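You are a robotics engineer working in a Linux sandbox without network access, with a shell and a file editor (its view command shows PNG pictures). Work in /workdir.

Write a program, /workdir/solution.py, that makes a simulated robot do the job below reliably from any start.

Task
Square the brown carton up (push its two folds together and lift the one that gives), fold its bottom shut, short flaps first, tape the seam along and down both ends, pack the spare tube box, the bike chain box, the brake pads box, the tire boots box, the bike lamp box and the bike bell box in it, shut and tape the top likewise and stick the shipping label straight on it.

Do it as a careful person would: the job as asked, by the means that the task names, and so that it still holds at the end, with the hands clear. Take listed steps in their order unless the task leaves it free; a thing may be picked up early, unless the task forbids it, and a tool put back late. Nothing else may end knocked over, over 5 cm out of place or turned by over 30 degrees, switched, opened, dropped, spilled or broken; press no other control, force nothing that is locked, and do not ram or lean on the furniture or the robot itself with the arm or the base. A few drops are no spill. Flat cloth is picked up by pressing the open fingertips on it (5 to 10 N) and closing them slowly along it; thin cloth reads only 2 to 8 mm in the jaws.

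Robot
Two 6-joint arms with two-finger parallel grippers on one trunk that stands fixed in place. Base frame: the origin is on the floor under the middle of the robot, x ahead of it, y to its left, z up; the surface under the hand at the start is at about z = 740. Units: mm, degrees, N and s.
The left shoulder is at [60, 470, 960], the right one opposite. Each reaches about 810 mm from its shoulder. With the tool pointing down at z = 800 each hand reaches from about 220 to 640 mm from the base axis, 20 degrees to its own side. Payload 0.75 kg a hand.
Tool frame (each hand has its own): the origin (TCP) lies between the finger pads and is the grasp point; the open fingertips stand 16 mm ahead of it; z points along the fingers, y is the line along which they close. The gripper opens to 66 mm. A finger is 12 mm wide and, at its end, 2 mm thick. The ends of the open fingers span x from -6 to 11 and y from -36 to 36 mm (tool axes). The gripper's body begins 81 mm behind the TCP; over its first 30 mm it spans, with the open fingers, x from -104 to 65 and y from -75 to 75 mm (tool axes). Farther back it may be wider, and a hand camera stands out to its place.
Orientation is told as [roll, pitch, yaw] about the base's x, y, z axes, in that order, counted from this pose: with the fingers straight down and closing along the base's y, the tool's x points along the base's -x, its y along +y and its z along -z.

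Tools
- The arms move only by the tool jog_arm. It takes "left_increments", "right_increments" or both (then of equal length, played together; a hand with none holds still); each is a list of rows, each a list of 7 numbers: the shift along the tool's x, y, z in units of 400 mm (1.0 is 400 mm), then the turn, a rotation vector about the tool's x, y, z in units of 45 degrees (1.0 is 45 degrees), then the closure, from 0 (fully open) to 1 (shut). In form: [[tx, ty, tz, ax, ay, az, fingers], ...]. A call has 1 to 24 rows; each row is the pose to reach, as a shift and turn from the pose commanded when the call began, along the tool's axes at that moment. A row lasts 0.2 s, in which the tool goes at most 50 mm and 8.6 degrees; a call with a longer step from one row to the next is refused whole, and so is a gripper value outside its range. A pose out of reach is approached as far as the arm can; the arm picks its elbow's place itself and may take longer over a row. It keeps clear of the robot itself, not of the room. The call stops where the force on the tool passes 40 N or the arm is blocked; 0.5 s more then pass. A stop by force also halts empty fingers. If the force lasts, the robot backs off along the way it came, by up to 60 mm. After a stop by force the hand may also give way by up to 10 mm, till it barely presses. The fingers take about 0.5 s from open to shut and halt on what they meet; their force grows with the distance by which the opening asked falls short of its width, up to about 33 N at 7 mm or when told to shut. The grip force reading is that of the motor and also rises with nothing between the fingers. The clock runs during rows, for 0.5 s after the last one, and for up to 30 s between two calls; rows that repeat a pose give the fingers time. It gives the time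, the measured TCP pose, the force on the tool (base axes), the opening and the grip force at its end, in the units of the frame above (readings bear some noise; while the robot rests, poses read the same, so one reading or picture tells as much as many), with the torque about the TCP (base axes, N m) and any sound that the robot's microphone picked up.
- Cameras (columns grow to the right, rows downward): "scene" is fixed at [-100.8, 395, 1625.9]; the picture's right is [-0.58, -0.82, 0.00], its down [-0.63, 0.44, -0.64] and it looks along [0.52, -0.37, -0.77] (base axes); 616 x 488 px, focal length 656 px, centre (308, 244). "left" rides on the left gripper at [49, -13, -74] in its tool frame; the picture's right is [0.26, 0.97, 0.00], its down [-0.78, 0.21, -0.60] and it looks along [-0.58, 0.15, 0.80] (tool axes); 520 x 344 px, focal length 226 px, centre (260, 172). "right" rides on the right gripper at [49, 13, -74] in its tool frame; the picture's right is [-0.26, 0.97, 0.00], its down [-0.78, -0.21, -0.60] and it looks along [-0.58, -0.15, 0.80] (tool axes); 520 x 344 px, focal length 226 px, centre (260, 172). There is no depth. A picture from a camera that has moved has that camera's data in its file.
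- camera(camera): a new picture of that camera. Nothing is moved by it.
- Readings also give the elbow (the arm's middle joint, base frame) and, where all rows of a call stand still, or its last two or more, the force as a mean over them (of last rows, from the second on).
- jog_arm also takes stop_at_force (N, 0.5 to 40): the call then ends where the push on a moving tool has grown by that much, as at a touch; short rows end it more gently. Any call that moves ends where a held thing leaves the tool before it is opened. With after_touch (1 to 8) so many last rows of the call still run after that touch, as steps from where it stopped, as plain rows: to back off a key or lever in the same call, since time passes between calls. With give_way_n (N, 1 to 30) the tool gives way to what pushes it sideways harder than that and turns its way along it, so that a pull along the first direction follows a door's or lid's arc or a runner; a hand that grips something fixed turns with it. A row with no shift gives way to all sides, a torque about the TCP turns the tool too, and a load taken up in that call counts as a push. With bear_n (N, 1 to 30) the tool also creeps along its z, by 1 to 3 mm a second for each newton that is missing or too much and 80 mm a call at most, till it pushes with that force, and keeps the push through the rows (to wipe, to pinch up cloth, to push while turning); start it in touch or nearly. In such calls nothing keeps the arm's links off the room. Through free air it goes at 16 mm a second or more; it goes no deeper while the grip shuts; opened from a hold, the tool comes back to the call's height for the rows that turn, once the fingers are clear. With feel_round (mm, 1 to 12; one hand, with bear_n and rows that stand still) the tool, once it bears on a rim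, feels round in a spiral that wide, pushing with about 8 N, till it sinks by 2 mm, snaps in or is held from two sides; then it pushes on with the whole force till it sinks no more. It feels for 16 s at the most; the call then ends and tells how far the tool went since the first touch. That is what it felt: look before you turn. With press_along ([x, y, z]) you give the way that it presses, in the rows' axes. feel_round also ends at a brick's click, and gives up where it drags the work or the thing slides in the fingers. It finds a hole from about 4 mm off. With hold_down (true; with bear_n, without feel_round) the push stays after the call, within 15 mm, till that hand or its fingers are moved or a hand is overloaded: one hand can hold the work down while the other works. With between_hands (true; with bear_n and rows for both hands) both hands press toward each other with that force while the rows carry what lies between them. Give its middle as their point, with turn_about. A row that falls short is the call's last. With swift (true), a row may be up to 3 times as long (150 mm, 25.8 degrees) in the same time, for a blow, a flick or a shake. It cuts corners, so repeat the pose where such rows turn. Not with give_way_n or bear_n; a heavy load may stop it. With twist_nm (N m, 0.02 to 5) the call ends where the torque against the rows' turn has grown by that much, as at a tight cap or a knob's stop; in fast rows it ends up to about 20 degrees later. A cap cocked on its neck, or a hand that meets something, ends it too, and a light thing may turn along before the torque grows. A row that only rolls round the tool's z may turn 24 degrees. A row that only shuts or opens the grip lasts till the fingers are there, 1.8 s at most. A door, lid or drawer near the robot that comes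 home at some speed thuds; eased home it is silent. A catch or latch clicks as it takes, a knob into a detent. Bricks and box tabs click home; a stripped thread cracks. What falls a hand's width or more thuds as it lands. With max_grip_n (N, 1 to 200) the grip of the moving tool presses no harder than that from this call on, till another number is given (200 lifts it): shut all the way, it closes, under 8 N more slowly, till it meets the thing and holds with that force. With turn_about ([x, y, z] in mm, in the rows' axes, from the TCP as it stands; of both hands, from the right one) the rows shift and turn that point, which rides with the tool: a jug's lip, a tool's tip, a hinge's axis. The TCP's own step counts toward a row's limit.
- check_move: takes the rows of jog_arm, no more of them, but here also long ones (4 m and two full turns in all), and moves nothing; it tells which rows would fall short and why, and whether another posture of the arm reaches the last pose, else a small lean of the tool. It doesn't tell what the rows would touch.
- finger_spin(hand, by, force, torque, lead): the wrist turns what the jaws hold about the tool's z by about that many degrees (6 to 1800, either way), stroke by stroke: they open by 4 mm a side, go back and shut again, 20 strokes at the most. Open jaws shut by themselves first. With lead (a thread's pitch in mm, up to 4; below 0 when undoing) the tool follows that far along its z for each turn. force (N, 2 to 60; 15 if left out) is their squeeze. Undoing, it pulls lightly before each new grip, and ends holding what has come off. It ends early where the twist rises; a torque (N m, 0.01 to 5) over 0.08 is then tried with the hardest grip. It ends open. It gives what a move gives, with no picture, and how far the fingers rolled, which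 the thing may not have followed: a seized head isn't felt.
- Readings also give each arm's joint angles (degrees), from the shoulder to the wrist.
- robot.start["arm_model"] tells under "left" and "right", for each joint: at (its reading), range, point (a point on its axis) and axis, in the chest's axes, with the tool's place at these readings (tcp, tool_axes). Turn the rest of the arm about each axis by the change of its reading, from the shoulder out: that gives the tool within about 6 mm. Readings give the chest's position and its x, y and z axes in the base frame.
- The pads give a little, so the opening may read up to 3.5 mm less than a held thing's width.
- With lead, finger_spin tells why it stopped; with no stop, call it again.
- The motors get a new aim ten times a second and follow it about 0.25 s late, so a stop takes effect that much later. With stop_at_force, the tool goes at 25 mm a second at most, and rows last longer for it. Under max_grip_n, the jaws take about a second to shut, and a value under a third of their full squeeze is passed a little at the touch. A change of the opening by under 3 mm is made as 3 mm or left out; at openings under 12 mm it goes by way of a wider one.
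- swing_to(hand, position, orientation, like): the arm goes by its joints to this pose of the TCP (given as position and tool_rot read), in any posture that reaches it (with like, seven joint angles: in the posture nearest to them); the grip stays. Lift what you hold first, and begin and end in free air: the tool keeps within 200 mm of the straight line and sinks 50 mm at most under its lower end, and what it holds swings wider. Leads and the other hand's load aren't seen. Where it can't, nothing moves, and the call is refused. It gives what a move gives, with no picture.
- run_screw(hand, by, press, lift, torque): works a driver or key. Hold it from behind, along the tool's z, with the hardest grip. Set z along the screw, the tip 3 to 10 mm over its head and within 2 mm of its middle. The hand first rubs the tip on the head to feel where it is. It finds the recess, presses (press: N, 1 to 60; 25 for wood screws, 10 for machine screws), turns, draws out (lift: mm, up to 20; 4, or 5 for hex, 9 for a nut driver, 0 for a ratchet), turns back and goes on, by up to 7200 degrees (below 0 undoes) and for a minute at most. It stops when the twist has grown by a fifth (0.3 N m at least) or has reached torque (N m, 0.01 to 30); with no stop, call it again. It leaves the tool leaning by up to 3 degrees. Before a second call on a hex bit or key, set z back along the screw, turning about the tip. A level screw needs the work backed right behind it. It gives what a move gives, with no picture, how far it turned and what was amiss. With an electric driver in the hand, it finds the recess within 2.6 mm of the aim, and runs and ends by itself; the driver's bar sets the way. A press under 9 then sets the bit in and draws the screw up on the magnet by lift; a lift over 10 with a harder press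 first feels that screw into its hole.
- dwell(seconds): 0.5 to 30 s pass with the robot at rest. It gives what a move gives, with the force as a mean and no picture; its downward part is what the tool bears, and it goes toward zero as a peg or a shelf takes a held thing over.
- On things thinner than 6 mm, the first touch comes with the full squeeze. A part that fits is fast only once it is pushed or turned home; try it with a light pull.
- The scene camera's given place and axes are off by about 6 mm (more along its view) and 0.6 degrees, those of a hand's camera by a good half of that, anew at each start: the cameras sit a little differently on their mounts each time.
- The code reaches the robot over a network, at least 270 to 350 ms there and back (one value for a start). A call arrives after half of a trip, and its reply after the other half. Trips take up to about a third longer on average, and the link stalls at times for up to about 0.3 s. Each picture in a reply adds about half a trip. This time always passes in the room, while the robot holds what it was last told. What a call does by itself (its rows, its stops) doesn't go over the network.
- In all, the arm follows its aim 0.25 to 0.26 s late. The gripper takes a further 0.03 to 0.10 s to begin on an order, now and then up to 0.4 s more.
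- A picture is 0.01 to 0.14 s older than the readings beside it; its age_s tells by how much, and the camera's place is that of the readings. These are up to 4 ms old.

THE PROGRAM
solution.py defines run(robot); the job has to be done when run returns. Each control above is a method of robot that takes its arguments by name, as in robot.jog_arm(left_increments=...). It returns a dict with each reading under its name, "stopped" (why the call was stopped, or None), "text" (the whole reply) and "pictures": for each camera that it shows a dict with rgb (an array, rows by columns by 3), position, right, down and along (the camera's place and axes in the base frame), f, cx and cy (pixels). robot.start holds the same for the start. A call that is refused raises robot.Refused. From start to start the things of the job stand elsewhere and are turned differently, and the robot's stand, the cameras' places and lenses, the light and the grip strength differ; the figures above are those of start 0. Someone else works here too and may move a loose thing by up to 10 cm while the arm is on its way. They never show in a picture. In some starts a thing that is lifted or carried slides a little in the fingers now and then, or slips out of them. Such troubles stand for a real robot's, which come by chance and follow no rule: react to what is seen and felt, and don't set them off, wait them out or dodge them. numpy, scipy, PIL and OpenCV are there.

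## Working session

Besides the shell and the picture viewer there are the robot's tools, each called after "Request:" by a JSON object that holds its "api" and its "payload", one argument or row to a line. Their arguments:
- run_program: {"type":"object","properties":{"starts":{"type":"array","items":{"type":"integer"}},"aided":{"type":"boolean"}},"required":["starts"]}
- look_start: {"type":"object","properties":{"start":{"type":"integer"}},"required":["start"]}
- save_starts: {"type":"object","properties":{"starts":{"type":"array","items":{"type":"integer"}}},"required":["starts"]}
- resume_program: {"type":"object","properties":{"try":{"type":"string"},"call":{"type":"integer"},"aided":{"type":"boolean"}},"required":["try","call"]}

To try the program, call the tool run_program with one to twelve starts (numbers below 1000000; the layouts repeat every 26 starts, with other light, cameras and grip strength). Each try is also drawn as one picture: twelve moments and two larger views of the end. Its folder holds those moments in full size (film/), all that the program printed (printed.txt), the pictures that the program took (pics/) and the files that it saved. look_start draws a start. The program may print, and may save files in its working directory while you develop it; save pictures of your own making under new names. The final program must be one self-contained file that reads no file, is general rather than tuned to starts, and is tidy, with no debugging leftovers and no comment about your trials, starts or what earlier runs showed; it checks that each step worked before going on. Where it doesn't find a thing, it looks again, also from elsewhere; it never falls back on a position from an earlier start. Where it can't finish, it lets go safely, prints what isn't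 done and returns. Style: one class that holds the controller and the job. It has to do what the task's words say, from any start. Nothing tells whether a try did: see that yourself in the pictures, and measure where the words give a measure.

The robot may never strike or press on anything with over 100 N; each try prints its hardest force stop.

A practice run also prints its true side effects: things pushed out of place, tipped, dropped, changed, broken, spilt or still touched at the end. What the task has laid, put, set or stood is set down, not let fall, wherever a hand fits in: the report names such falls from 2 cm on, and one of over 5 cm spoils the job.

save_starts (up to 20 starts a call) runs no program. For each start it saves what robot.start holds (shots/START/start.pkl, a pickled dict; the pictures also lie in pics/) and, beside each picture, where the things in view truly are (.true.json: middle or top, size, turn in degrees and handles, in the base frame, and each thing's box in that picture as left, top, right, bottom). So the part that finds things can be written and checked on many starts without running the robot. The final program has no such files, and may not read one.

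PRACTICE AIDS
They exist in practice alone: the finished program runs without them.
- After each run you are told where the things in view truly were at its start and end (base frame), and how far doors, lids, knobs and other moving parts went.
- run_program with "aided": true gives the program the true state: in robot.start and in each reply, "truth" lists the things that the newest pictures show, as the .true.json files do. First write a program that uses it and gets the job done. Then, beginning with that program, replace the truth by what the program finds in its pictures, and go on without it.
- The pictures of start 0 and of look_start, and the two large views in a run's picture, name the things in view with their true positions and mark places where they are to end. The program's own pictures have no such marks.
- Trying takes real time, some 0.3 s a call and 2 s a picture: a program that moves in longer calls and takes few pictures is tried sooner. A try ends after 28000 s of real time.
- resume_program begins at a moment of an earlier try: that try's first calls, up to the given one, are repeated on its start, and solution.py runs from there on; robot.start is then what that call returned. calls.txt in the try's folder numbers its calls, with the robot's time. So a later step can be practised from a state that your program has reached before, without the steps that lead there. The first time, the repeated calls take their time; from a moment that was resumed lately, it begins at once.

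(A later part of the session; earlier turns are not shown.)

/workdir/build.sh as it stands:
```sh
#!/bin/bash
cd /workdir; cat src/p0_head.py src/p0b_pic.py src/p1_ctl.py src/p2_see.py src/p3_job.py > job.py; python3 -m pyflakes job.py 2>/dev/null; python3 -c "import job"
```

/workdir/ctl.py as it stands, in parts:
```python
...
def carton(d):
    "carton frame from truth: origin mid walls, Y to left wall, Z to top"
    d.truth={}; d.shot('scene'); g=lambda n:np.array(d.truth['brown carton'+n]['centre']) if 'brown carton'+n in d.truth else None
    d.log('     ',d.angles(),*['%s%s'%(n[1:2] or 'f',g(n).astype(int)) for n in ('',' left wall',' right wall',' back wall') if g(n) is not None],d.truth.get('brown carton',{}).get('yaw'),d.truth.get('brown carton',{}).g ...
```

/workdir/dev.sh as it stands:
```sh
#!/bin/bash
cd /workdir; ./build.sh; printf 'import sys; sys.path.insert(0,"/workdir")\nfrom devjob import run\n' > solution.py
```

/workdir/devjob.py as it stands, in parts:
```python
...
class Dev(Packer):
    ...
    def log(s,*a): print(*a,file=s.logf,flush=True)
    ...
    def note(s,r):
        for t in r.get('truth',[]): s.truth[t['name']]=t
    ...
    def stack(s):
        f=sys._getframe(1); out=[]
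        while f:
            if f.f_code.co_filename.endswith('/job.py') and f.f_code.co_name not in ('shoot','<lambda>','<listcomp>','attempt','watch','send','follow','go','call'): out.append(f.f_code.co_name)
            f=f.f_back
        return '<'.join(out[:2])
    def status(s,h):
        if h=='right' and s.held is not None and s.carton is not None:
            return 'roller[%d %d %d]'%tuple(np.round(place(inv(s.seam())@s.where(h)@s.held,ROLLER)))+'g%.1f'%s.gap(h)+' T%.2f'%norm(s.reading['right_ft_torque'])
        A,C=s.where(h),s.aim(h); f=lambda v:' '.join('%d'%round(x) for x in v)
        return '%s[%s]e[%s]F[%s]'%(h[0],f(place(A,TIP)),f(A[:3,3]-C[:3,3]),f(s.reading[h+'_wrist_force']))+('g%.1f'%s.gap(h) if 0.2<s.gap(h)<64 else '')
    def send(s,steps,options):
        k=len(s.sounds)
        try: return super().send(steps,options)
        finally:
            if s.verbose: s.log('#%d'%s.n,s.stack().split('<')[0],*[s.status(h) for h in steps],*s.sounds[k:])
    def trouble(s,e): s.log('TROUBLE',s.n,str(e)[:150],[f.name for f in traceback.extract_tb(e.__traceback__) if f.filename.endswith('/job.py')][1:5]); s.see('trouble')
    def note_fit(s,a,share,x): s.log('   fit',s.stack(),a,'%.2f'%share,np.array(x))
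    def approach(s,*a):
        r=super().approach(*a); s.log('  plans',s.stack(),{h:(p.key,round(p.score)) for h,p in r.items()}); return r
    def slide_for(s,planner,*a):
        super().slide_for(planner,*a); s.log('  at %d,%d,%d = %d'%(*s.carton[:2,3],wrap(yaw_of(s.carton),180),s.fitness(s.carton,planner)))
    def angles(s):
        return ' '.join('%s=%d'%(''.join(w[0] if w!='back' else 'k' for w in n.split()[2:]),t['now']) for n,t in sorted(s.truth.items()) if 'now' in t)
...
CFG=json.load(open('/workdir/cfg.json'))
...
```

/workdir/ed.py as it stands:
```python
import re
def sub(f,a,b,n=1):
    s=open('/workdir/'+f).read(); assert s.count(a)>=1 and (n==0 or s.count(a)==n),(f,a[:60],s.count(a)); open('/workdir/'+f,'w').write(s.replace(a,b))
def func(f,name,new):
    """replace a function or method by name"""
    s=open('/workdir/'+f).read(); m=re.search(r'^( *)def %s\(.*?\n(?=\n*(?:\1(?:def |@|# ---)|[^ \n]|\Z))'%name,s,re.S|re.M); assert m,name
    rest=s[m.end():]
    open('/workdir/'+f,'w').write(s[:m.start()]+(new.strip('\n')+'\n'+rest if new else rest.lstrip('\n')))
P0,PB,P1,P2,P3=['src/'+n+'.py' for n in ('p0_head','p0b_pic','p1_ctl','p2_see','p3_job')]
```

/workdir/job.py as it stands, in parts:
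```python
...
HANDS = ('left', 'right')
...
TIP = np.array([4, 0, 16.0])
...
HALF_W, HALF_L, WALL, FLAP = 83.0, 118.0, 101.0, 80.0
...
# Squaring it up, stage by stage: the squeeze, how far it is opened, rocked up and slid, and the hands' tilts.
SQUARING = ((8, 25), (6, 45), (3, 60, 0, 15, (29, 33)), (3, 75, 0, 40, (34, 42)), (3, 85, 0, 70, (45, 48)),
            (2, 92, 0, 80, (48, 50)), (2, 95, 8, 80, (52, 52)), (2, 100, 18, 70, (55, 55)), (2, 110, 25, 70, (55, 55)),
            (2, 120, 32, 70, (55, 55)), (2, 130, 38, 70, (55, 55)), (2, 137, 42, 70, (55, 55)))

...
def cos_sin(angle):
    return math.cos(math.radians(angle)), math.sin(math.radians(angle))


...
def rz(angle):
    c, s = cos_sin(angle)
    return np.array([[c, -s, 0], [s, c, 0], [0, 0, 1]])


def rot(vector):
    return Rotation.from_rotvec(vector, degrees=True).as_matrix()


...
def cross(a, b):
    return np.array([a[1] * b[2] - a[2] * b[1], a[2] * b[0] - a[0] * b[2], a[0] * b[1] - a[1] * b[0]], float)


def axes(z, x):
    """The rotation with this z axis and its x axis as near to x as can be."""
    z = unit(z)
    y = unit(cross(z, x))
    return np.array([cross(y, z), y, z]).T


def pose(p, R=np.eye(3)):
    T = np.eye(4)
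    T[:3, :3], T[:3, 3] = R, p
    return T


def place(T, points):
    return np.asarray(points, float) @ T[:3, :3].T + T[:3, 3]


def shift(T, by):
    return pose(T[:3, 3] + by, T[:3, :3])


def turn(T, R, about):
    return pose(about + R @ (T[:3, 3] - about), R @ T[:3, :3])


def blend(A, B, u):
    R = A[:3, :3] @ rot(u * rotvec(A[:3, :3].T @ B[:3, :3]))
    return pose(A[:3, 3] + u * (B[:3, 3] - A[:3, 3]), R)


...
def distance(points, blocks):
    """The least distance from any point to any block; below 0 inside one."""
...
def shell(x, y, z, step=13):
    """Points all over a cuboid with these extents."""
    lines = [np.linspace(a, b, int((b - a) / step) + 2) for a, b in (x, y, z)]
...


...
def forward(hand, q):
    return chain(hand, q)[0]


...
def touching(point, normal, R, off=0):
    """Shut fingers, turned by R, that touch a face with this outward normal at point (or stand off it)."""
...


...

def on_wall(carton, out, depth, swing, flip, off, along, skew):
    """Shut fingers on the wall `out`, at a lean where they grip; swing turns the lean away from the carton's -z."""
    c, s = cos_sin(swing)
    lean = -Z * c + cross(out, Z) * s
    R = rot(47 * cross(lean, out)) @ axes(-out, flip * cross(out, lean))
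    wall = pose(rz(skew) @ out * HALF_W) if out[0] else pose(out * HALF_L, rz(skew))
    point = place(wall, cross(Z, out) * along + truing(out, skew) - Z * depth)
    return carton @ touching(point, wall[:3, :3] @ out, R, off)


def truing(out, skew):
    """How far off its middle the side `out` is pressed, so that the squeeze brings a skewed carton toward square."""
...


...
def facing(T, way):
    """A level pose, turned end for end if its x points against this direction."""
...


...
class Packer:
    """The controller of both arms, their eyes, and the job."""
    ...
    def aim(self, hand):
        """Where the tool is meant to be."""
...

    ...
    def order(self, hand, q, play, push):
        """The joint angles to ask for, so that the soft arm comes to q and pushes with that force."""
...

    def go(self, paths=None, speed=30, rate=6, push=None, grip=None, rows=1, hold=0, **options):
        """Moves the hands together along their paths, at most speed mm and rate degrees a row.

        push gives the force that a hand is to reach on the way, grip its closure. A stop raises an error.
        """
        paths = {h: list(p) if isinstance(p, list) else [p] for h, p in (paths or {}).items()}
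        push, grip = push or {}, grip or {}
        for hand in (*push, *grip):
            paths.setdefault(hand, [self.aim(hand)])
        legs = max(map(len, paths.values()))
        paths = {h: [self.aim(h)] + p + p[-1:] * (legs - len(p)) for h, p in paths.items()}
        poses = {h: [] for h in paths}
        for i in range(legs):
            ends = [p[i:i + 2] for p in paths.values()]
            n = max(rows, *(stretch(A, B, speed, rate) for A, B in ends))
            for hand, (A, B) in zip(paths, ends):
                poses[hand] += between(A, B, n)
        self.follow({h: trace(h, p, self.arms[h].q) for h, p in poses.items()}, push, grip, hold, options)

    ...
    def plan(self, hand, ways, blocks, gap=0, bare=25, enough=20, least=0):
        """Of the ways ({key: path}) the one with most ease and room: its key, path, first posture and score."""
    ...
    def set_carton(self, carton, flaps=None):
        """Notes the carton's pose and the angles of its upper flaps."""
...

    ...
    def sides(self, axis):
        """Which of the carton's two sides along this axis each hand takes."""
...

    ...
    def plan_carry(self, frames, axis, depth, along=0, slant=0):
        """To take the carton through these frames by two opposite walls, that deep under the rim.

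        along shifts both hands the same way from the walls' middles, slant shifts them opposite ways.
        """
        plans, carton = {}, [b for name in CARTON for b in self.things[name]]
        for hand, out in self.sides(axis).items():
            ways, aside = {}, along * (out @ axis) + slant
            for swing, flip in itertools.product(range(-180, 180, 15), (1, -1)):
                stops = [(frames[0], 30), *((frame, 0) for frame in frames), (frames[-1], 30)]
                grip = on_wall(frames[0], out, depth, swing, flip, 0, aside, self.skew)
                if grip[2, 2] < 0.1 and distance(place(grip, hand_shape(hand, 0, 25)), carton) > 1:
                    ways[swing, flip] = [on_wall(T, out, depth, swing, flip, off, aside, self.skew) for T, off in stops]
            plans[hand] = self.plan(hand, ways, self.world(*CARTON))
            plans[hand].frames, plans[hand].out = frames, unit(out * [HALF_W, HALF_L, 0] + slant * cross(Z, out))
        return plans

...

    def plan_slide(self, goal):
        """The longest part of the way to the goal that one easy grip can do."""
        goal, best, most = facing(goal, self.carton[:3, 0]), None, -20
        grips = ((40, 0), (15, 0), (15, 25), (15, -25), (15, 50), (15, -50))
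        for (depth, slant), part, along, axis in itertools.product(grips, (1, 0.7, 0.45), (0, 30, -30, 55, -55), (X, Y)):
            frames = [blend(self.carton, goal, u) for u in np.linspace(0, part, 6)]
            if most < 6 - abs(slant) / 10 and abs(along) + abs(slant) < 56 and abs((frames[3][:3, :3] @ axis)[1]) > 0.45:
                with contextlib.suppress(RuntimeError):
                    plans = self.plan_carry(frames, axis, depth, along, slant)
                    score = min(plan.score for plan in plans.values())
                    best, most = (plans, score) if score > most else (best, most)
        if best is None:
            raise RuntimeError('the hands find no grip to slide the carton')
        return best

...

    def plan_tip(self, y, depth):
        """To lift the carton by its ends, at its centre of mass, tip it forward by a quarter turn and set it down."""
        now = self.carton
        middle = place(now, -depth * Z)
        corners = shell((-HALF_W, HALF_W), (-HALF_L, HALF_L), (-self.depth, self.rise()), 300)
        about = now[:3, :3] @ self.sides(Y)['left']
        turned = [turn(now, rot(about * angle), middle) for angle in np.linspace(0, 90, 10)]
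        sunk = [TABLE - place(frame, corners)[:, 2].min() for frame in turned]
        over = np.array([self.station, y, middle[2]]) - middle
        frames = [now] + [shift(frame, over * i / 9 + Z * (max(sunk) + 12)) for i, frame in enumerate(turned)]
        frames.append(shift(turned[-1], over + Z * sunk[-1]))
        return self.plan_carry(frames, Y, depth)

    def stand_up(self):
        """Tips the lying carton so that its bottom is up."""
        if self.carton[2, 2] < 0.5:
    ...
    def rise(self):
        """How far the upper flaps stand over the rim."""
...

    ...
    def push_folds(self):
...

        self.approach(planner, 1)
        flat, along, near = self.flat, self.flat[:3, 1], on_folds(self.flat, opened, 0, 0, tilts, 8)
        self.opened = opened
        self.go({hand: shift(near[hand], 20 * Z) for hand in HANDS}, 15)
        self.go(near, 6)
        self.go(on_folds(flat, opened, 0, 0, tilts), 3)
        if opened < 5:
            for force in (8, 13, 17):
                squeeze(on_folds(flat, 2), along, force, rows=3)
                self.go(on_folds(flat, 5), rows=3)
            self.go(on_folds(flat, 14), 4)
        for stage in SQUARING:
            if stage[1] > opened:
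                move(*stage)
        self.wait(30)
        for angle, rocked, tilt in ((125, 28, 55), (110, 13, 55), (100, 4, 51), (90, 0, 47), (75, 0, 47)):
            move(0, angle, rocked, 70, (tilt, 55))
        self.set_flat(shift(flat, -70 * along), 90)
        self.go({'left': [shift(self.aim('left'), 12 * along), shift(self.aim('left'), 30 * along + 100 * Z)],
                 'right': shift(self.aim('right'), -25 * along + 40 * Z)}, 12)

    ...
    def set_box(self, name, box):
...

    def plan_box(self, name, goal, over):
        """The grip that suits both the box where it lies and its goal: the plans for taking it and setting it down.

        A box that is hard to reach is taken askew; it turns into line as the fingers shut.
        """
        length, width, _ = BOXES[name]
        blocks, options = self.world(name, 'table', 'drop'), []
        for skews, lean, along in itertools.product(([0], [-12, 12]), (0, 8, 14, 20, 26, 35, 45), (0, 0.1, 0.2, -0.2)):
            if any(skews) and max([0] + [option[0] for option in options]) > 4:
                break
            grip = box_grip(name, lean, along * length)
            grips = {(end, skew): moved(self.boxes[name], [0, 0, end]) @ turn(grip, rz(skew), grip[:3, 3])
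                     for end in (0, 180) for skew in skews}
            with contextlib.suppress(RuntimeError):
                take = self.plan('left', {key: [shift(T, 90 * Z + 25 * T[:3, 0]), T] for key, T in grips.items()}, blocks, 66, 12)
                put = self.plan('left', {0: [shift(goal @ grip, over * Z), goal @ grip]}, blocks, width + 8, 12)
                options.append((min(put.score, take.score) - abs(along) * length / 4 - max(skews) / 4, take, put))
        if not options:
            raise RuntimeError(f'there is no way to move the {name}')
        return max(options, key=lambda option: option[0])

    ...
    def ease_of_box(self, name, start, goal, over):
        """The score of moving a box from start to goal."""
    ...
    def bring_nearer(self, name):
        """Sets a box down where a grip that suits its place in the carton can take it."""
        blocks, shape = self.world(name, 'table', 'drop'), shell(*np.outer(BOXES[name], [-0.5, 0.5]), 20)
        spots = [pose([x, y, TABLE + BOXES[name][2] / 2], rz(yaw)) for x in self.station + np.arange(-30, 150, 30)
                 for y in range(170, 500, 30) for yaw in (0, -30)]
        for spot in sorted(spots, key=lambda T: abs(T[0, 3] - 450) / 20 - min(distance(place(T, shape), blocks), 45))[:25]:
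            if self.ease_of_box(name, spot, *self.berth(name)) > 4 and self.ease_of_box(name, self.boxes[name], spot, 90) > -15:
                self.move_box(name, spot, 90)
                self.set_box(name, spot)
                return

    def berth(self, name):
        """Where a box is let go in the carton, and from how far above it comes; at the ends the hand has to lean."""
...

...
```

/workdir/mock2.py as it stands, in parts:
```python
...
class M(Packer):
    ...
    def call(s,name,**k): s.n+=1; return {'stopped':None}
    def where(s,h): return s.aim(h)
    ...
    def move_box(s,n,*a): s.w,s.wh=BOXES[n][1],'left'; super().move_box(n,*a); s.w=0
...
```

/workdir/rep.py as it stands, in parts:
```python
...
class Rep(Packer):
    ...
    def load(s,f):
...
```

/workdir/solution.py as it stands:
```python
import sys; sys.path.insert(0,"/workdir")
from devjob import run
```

```bash
cd /workdir && cat > /tmp/e1.py <<'E'
from ed import *
sub(P0,'''SQUARING = ((8, 25), (6, 45), (3, 60, 0, 15, (29, 33)), (3, 75, 0, 40, (34, 42)), (3, 85, 0, 70, (45, 48)),
            (2, 92, 0, 80, (48, 50)), (2, 95, 8, 80, (52, 52)), (2, 100, 18, 70, (55, 55)), (2, 110, 25, 70, (55, 55)),
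            (2, 120, 32, 70, (55, 55)), (2, 130, 38, 70, (55, 55)), (2, 137, 42, 70, (55, 55)))''','''SQUARING = ((8, 25), (6, 45), (3, 60, 0, 15, (29, 33)), (3, 75, 0, 40, (33, 42)), (3, 85, 0, 70, (39, 48)),
            (2, 92, 0, 80, (44, 50)), (2, 95, 8, 80, (41, 52)), (2, 100, 18, 70, (36, 55)), (2, 110, 25, 70, (38, 55)),
            (2, 120, 32, 70, (41, 55)), (2, 130, 38, 70, (45, 55)), (2, 137, 42, 70, (48, 55)))''')
sub(P3,'''((125, 28, 55), (110, 13, 55), (100, 4, 51), (90, 0, 47), (75, 0, 47))''','''((125, 28, 51), (110, 13, 52), (100, 4, 51), (90, 1, 47), (75, 1, 47))''')
sub(P3,'''            for force in (8, 13, 17):
''','''            for force in (8, 13, min(17, self.firmest('left', -along))):
''')
sub(P1,'''    def go(self, paths=None''','''    def firmest(self, hand, direction):
        """The hardest push in that direction that does not take the arm's command too far from where the arm is."""
        loose, pushing = (forward(hand, self.order(hand, self.arms[hand].q, 0, force * direction)) for force in (0, 1))
        return 70 / norm((pushing - loose)[:3, 3])

    def go(self, paths=None''')
func(P0,'on_wall','''
def on_wall(carton, out, depth, swing, flip, off, along, skew):
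    """Shut fingers on the wall `out`, at a lean where they grip; swing turns the lean away from the carton's -z."""
    c, s = cos_sin(swing)
    wall = pose(rz(skew) @ out * HALF_W) if out[0] else pose(out * HALF_L, rz(skew))
    lean, normal = -Z * c + cross(out, Z) * s, wall[:3, :3] @ out
    R = rot((47 + max(0, math.degrees(-normal @ lean) - 2)) * cross(lean, out)) @ axes(-out, flip * cross(out, lean))
    point = place(wall, cross(Z, out) * along + truing(out, skew) - Z * depth)
    return carton @ touching(point, normal, R, off)
''')
sub(P3,"Z * (max(sunk) + 12)) for i, frame","Z * (max(sunk[max(0, i - 1):i + 2]) + 12)) for i, frame")
sub(P3,'''                options.append((min(put.score, take.score) - abs(along) * length / 4 - max(skews) / 4, take, put))''','''                worse, better = sorted((put.score, take.score))
                options.append((worse + min(0, better - 5) - abs(along) * length / 4 - max(skews) / 4, take, put))''')
sub(P3,'''        for spot in sorted(spots, key=lambda T: abs(T[0, 3] - 450) / 20 - min(distance(place(T, shape), blocks), 45))[:25]:
            if self.ease_of_box(name, spot, *self.berth(name)) > 4 and self.ease_of_box(name, self.boxes[name], spot, 90) > -15:
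                self.move_box(name, spot, 90)
                self.set_box(name, spot)
                return
''','''        best, most = None, -19
        for spot in sorted(spots, key=lambda T: abs(T[0, 3] - 450) / 20 - min(distance(place(T, shape), blocks), 45))[:25]:
            if most < 4 and self.ease_of_box(name, spot, *self.berth(name)) > 4:
                score = self.ease_of_box(name, self.boxes[name], spot, 90)
                best, most = (spot, score) if score > most + 1 else (best, most)
        if best is not None:
            self.move_box(name, best, 90)
            self.set_box(name, best)
''')
sub('devjob.py','''            if s.verbose: s.log('#%d'%s.n,s.stack().split('<')[0],*[s.status(h) for h in steps],*s.sounds[k:])
''','''            if s.verbose: s.log('#%d'%s.n,s.stack().split('<')[0],*[s.status(h) for h in steps],*s.sounds[k:])
            if CFG.get('rock') and s.stack()=='squeeze<move' and s.aim('right')[2,3]>900: s.rock()
    def rock(s):
        s.truth={}; s.note(Packer.call(s,'camera',camera='scene')); s.n+=1; P={n.split()[2]:place(s.frame,t['centre']) for n,t in s.truth.items() if n.startswith('brown') and n.endswith('wall')}; out=[]
        for h in HANDS:
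            if h in P: d=place(s.where(h),TIP)-P[h]; out.append('%s %.0f %.0f'%(h[0],d@s.flat[:3,1],d[2]))
        s.log('  rock',*[a for a in s.angles().split() if 'w' in a],*out)
''')
E
PYTHONPATH=. python3 /tmp/e1.py && ./dev.sh && echo '{"rock":1,"until":"tip"}' > cfg.json && (python3 mock2.py 7 8 21 > o1.txt 2>&1 & python3 mock2.py 3 12 20 > o2.txt 2>&1; wait); cut -c1-900 o1.txt o2.txt
```

```text
7 153s 826 calls |squa ma 19/15 pu 19/19 |stan ca 8/5 |shut @468,-36,-10=0 fo 0/9 ca 15/17 @458,-105,50=19 fo 19/19 |tape ca 19/19 @439,-105,45=9 |turn ca 19/19 @468,10,0=5 ca 6/5 ca 6/9 |spre ca 16/16 @434,50,-49=1 sp 16/10 |pack NEAR 3/0 19/15 |pack 20/19 |pack NEAR 14/12 20/8 |pack 13/12 |pack 20/20 |pack 20/20 |shut ca 17/19 @458,0,-25=15 fo 19/15 ca 14/19 ca 11/19 ca 6/19 @467,0,-56=11 fo 19/11 |tape ca 13/18 @451,-105,45=11 |lay @451,-105,45=9 |pres
8 105s 709 calls |squa ma 19/19 pu 19/19 |stan ca 8/4 |shut @400,-36,0=4 fo 4/10 ca 19/19 @400,-105,50=19 fo 19/19 |tape @400,-105,50=12 |turn ca 19/19 @420,10,0=10 ca 10/10 ca 6/9 |spre ca 19/15 @400,25,-49=15 sp 15/19 |pack 19/15 |pack 6/9 |pack 19/8 |pack 19/20 |pack 19/20 |pack 20/20 |shut @400,25,-49=8 fo 8/11 @400,25,-49=13 fo 19/13 |tape ca 17/18 @400,-105,45=12 |lay @400,-105,45=17 |pres
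21 89s 704 calls |squa ma 20/20 pu 19/19 |stan ca 7/4 |shut @400,-36,-5=4 fo 4/10 ca 19/19 @400,-105,50=19 fo 19/19 |tape @400,-105,50=15 |turn ca 19/19 @420,10,0=10 ca 10/10 ca 4/9 |spre ca 19/8 @376,0,-45=15 sp 15/19 |pack 19/15 |pack 9/9 |pack 20/8 |pack 19/20 |pack 19/20 |pack 16/16 |shut @376,0,-45=10 fo 19/10 ca 19/19 @400,0,-52=19 fo 19/19 |tape ca 14/18 @400,-120,45=15 |lay @400,-120,45=14 |pres
3 89s 699 calls |squa ma 20/19 pu 19/19 |stan ca 8/10 |shut @423,-36,0=4 fo 4/10 ca 19/19 @413,-105,50=19 fo 19/19 |tape @413,-105,50=16 |turn ca 17/19 @443,-35,0=10 ca 12/10 ca 6/9 |spre ca 19/18 @394,0,-45=5 sp 15/19 |pack NEAR 18/19 11/15 |pack 16/9 |pack 20/8 |pack 19/19 |pack 19/20 |pack 20/20 |shut @394,0,-45=9 fo 9/10 @394,0,-45=11 fo 19/11 |tape ca 10/9 @406,-120,45=16 |lay @406,-120,45=12 |pres
12 92s 732 calls |squa ma 19/19 pu 19/19 |stan ca 9/5 |shut @418,-36,-5=4 fo 4/10 ca 18/19 @408,-105,50=19 fo 19/19 |tape @408,-105,50=16 |turn ca 19/19 @438,10,0=12 ca 12/12 ca 5/9 |spre ca 18/17 @396,0,-50=3 sp 15/19 |pack 13/17 |pack 14/19 |pack NEAR 15/4 17/8 |pack 19/20 |pack 20/20 |pack 20/20 |shut ca 19/19 @408,0,-25=19 fo 19/19 ca 16/19 @410,0,-52=18 fo 19/18 |tape ca 14/18 @401,-120,44=16 |lay @401,-120,44=13 |pres
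20 87s 691 calls |squa ma 19/19 pu 19/19 |stan ca 10/5 |shut @400,-36,0=4 fo 4/10 ca 19/19 @400,-105,50=19 fo 19/19 |tape @400,-105,50=16 |turn ca 19/19 @420,10,0=10 ca 10/10 ca 4/9 |spre ca 19/13 @376,0,-49=15 sp 15/19 |pack 19/15 |pack 8/9 |pack 20/8 |pack 19/20 |pack 19/20 |pack 20/20 |shut @376,0,-49=9 fo 9/12 @376,0,-49=19 fo 19/19 |tape ca 6/18 ca 17/19 @400,-120,45=16 |lay @400,-120,45=14 |pres
```

```bash
cd /workdir && cat > t48.py <<'E'
from rep import *
def plan_tip(self, y, depth, old):
        now = self.carton
        middle = place(now, -depth * Z)
        corners = shell((-HALF_W, HALF_W), (-HALF_L, HALF_L), (-self.depth, self.rise()), 300)
        about = now[:3, :3] @ self.sides(Y)['left']
        turned = [turn(now, rot(about * angle), middle) for angle in np.linspace(0, 90, 10)]
        sunk = [TABLE - place(frame, corners)[:, 2].min() for frame in turned]
        over = np.array([self.station, y, middle[2]]) - middle
        frames = [now] + [shift(frame, over * i / 9 + Z * (max(sunk if old else sunk[max(0, i - 1):i + 2]) + 12)) for i, frame in enumerate(turned)]
        frames.append(shift(turned[-1], over + Z * sunk[-1]))
        try: return ' '.join('%s%d'%(p.key,p.score) for p in self.plan_carry(frames, Y, depth).values())
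        except RuntimeError: return 'NONE'
for R in sorted(glob.glob('runs/07[78]_*')):
    s=Rep(); st=pickle.load(open(f'{R}/square.pkl','rb')); st.pop('calls'); s.__dict__.update(st)
    print(R[5:],'%.0f'%s.skew,plan_tip(s,-36,WALL/2,1),'|',plan_tip(s,-36,WALL/2,0))
E
python3 t48.py | head -30
```

```text
077_start1 -8 NONE | (0, 1)0 (75, 1)6
077_start10 -7 (-75, 1)9 (45, -1)19 | (-75, 1)9 (45, -1)15
077_start11 -5 (-75, 1)8 (45, -1)17 | (-75, 1)8 (30, -1)13
077_start12 -6 (-15, 1)3 (60, -1)15 | (-15, 1)3 (75, 1)5
077_start13 -8 (-75, 1)9 (60, -1)16 | (-75, 1)9 (60, -1)10
077_start2 2 (-60, -1)11 (60, 1)8 | (-75, 1)-2 (0, -1)7
077_start21 1 (-60, 1)11 (60, 1)12 | (-60, 1)5 (75, 1)2
077_start3 0 (-60, -1)9 (30, -1)13 | (-60, 1)7 (0, -1)11
077_start4 -3 (-45, 1)7 (60, 1)12 | (-30, 1)3 (75, 1)4
077_start5 -8 (-75, 1)11 (30, -1)12 | (-75, 1)11 (0, -1)9
077_start7 1 (-15, 1)8 (60, -1)13 | (-15, 1)7 (60, -1)4
077_start9 3 (-15, 1)11 (75, 1)9 | (-15, 1)9 (75, 1)8
078_start0 -6 (-75, 1)8 (60, -1)19 | (-75, 1)8 (75, -1)19
078_start14 -2 (-60, 1)11 (60, 1)4 | (-60, 1)5 (75, 1)2
078_start15 -12 (-75, 1)4 (30, -1)11 | (-75, 1)4 (45, -1)8
078_start16 3 (-60, 1)12 (60, 1)10 | NONE
078_start17 -9 (-60, 1)7 (60, 1)15 | (-60, 1)7 (60, 1)12
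078_start18 2 (-75, 1)15 (30, -1)11 | (-75, 1)15 (45, 1)8
078_start19 3 (-75, 1)17 (75, -1)19 | (-75, 1)17 (75, -1)19
078_start20 1 (-75, 1)15 (60, -1)19 | (-75, 1)15 (60, -1)15
078_start22 4 (-60, 1)8 (60, 1)8 | NONE
078_start33 1 (-15, 1)10 (60, -1)10 | (-15, 1)8 (60, -1)2
078_start34 1 (-75, 1)11 (30, -1)9 | (-75, 1)11 (45, -1)6
078_start6 1 (-45, 1)10 (75, 1)13 | (-30, 1)7 (75, 1)13
```

```bash
cd /workdir && cat > /tmp/e1.py <<'E'
from ed import *
sub(P3,"grip = on_wall(frames[0], out, depth, swing, flip, 0, aside, self.skew)","grip = on_wall(frames[0], out, depth, swing, flip, 0, aside, 0)")
func(P3,'plan_slide','''
    def easy_carry(self, options):
        """The plans for the first of these sets of plan_carry's arguments that is easy, or else for the best one."""
        best, most = None, -20
        for option in options:
            with contextlib.suppress(RuntimeError):
                plans = self.plan_carry(*option)
                score = min(plan.score for plan in plans.values())
                best, most = (plans, score) if score > most + 1 else (best, most)
            if most > 5:
                break
        if best is None:
            raise RuntimeError('the hands find no grip on the carton')
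        return best

    def plan_slide(self, goal):
        """The longest part of the way to the goal that one easy grip can do."""
        goal, options = facing(goal, self.carton[:3, 0]), []
        grips = ((40, 0), (15, 0), (15, 25), (15, -25))
        for (depth, slant), part, along, axis in itertools.product(grips, (1, 0.7, 0.45), (0, 30, -30, 55, -55), (X, Y)):
            frames = [blend(self.carton, goal, u) for u in np.linspace(0, part, 6)]
            if abs(along) + abs(slant) < 56 and abs((frames[3][:3, :3] @ axis)[1]) > 0.45:
                options.append((frames, axis, depth, along, slant))
        return self.easy_carry(options)
''')
func(P3,'plan_tip','''
    def plan_tip(self, y, depth):
        """To lift the carton by its ends, at its centre of mass, tip it forward by a quarter turn and set it down."""
        now = self.carton
        middle = place(now, -depth * Z)
        corners = shell((-HALF_W, HALF_W), (-HALF_L, HALF_L), (-self.depth, self.rise()), 300)
        about = now[:3, :3] @ self.sides(Y)['left']
        turned = [turn(now, rot(about * angle), middle) for angle in np.linspace(0, 90, 10)]
        sunk, options = [TABLE - place(frame, corners)[:, 2].min() for frame in turned], []
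        for ahead, aside in itertools.product((0, 20, -15), (0, 30, -30)):
            over = np.array([self.station + ahead, y + aside, middle[2]]) - middle
            frames = [now] + [shift(frame, over * i / 9 + Z * (max(sunk) + 12)) for i, frame in enumerate(turned)]
            options.append((frames + [shift(turned[-1], over + Z * sunk[-1])], Y, depth))
        return self.easy_carry(options)
''')
E
PYTHONPATH=. python3 /tmp/e1.py && ./dev.sh && cat > t48.py <<'E'
from rep import *
from multiprocessing import Pool
def one(R):
    s=Rep(); st=pickle.load(open(f'{R}/square.pkl','rb')); st.pop('calls'); s.__dict__.update(st); C=s.carton; out=[]; rng=np.random.default_rng(2)
    for i in range(5):
        d=rng.uniform(-1,1,3)*[20,50,8]*(i>0); s.set_carton(pose(C[:3,3]+[d[0],d[1],0],rz(d[2])@C[:3,:3])); t=time.time()
        try: p=s.plan_tip(-36,WALL/2); out.append('%d/%d@%d,%d'%(p['left'].score,p['right'].score,*(p['left'].frames[-1][:2,3]-[s.station,-36]).round()))
        except RuntimeError: out.append('NONE')
    return '%s %.0f '%(R[5:],s.skew)+' '.join(out)
if __name__=='__main__':
    with Pool(2) as p:
        for l in p.imap(one,sorted(glob.glob('runs/07[78]_*'))): print(l,flush=True)
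E
time python3 t48.py | head -30
```

```text
077_start1 -8 5/11@0,30 4/17@0,30 7/14@0,30 11/14@0,0 5/10@0,30
077_start10 -7 9/19@0,0 14/19@0,0 7/19@0,0 10/19@0,0 6/19@0,0
077_start11 -5 8/17@0,0 3/19@0,0 7/19@0,0 10/13@0,0 8/15@0,0
077_start12 -6 10/19@0,30 13/14@0,0 5/17@0,0 11/16@0,0 9/11@0,0
077_start13 -8 9/16@0,0 7/19@0,0 6/19@-15,0 7/14@0,0 6/12@0,0
077_start2 2 11/8@0,0 8/12@0,-30 5/17@0,0 13/11@0,0 10/11@0,0
077_start21 1 11/12@0,0 8/15@0,0 10/11@0,0 6/13@0,0 14/7@0,0
077_start3 0 9/13@0,0 5/17@0,0 8/14@0,0 8/13@0,0 11/11@0,0
077_start4 -3 7/12@0,0 12/14@0,0 9/12@0,0 13/15@0,0 10/7@0,0
077_start5 -8 11/12@0,0 5/13@0,0 11/18@-15,0 5/14@0,0 11/10@0,0
077_start7 1 8/13@0,0 5/17@-15,30 7/11@0,0 14/12@0,0 11/10@0,0
077_start9 3 11/9@0,0 6/11@0,0 11/9@0,0 15/10@0,0 13/5@0,0
078_start0 -6 8/19@0,0 2/19@0,0 9/19@-15,0 6/19@-15,0 6/19@0,0
078_start14 -2 11/7@0,30 9/8@0,0 7/9@0,0 8/12@0,0 14/8@0,30
078_start15 -12 11/19@0,30 8/19@0,0 9/19@-15,30 3/15@0,0 8/18@0,30
078_start16 3 12/10@0,0 9/8@0,0 7/8@0,0 8/9@0,0 12/5@20,30
078_start17 -9 7/15@0,0 10/13@-15,0 8/19@0,30 8/13@0,0 8/16@0,0
078_start18 2 15/11@0,0 11/12@0,0 14/11@0,0 12/14@0,0 17/9@0,0
078_start19 3 17/19@0,0 19/19@0,0 12/19@0,0 19/19@0,0 16/19@0,0
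078_start20 1 15/19@0,0 10/18@0,0 14/19@0,0 12/11@0,0 17/19@0,0
078_start22 4 8/8@0,0 6/10@0,0 8/5@0,0 6/7@0,0 11/15@20,30
078_start33 1 10/10@0,0 8/15@0,0 10/10@0,0 15/13@0,0 12/8@0,0
078_start34 1 11/9@0,0 11/11@0,0 9/13@0,0 13/12@0,0 11/8@0,0
078_start6 1 10/13@0,0 16/5@0,0 10/15@0,0 15/8@0,0 13/12@0,0
real	0m21.559s
user	0m42.084s
sys	0m0.099s
```

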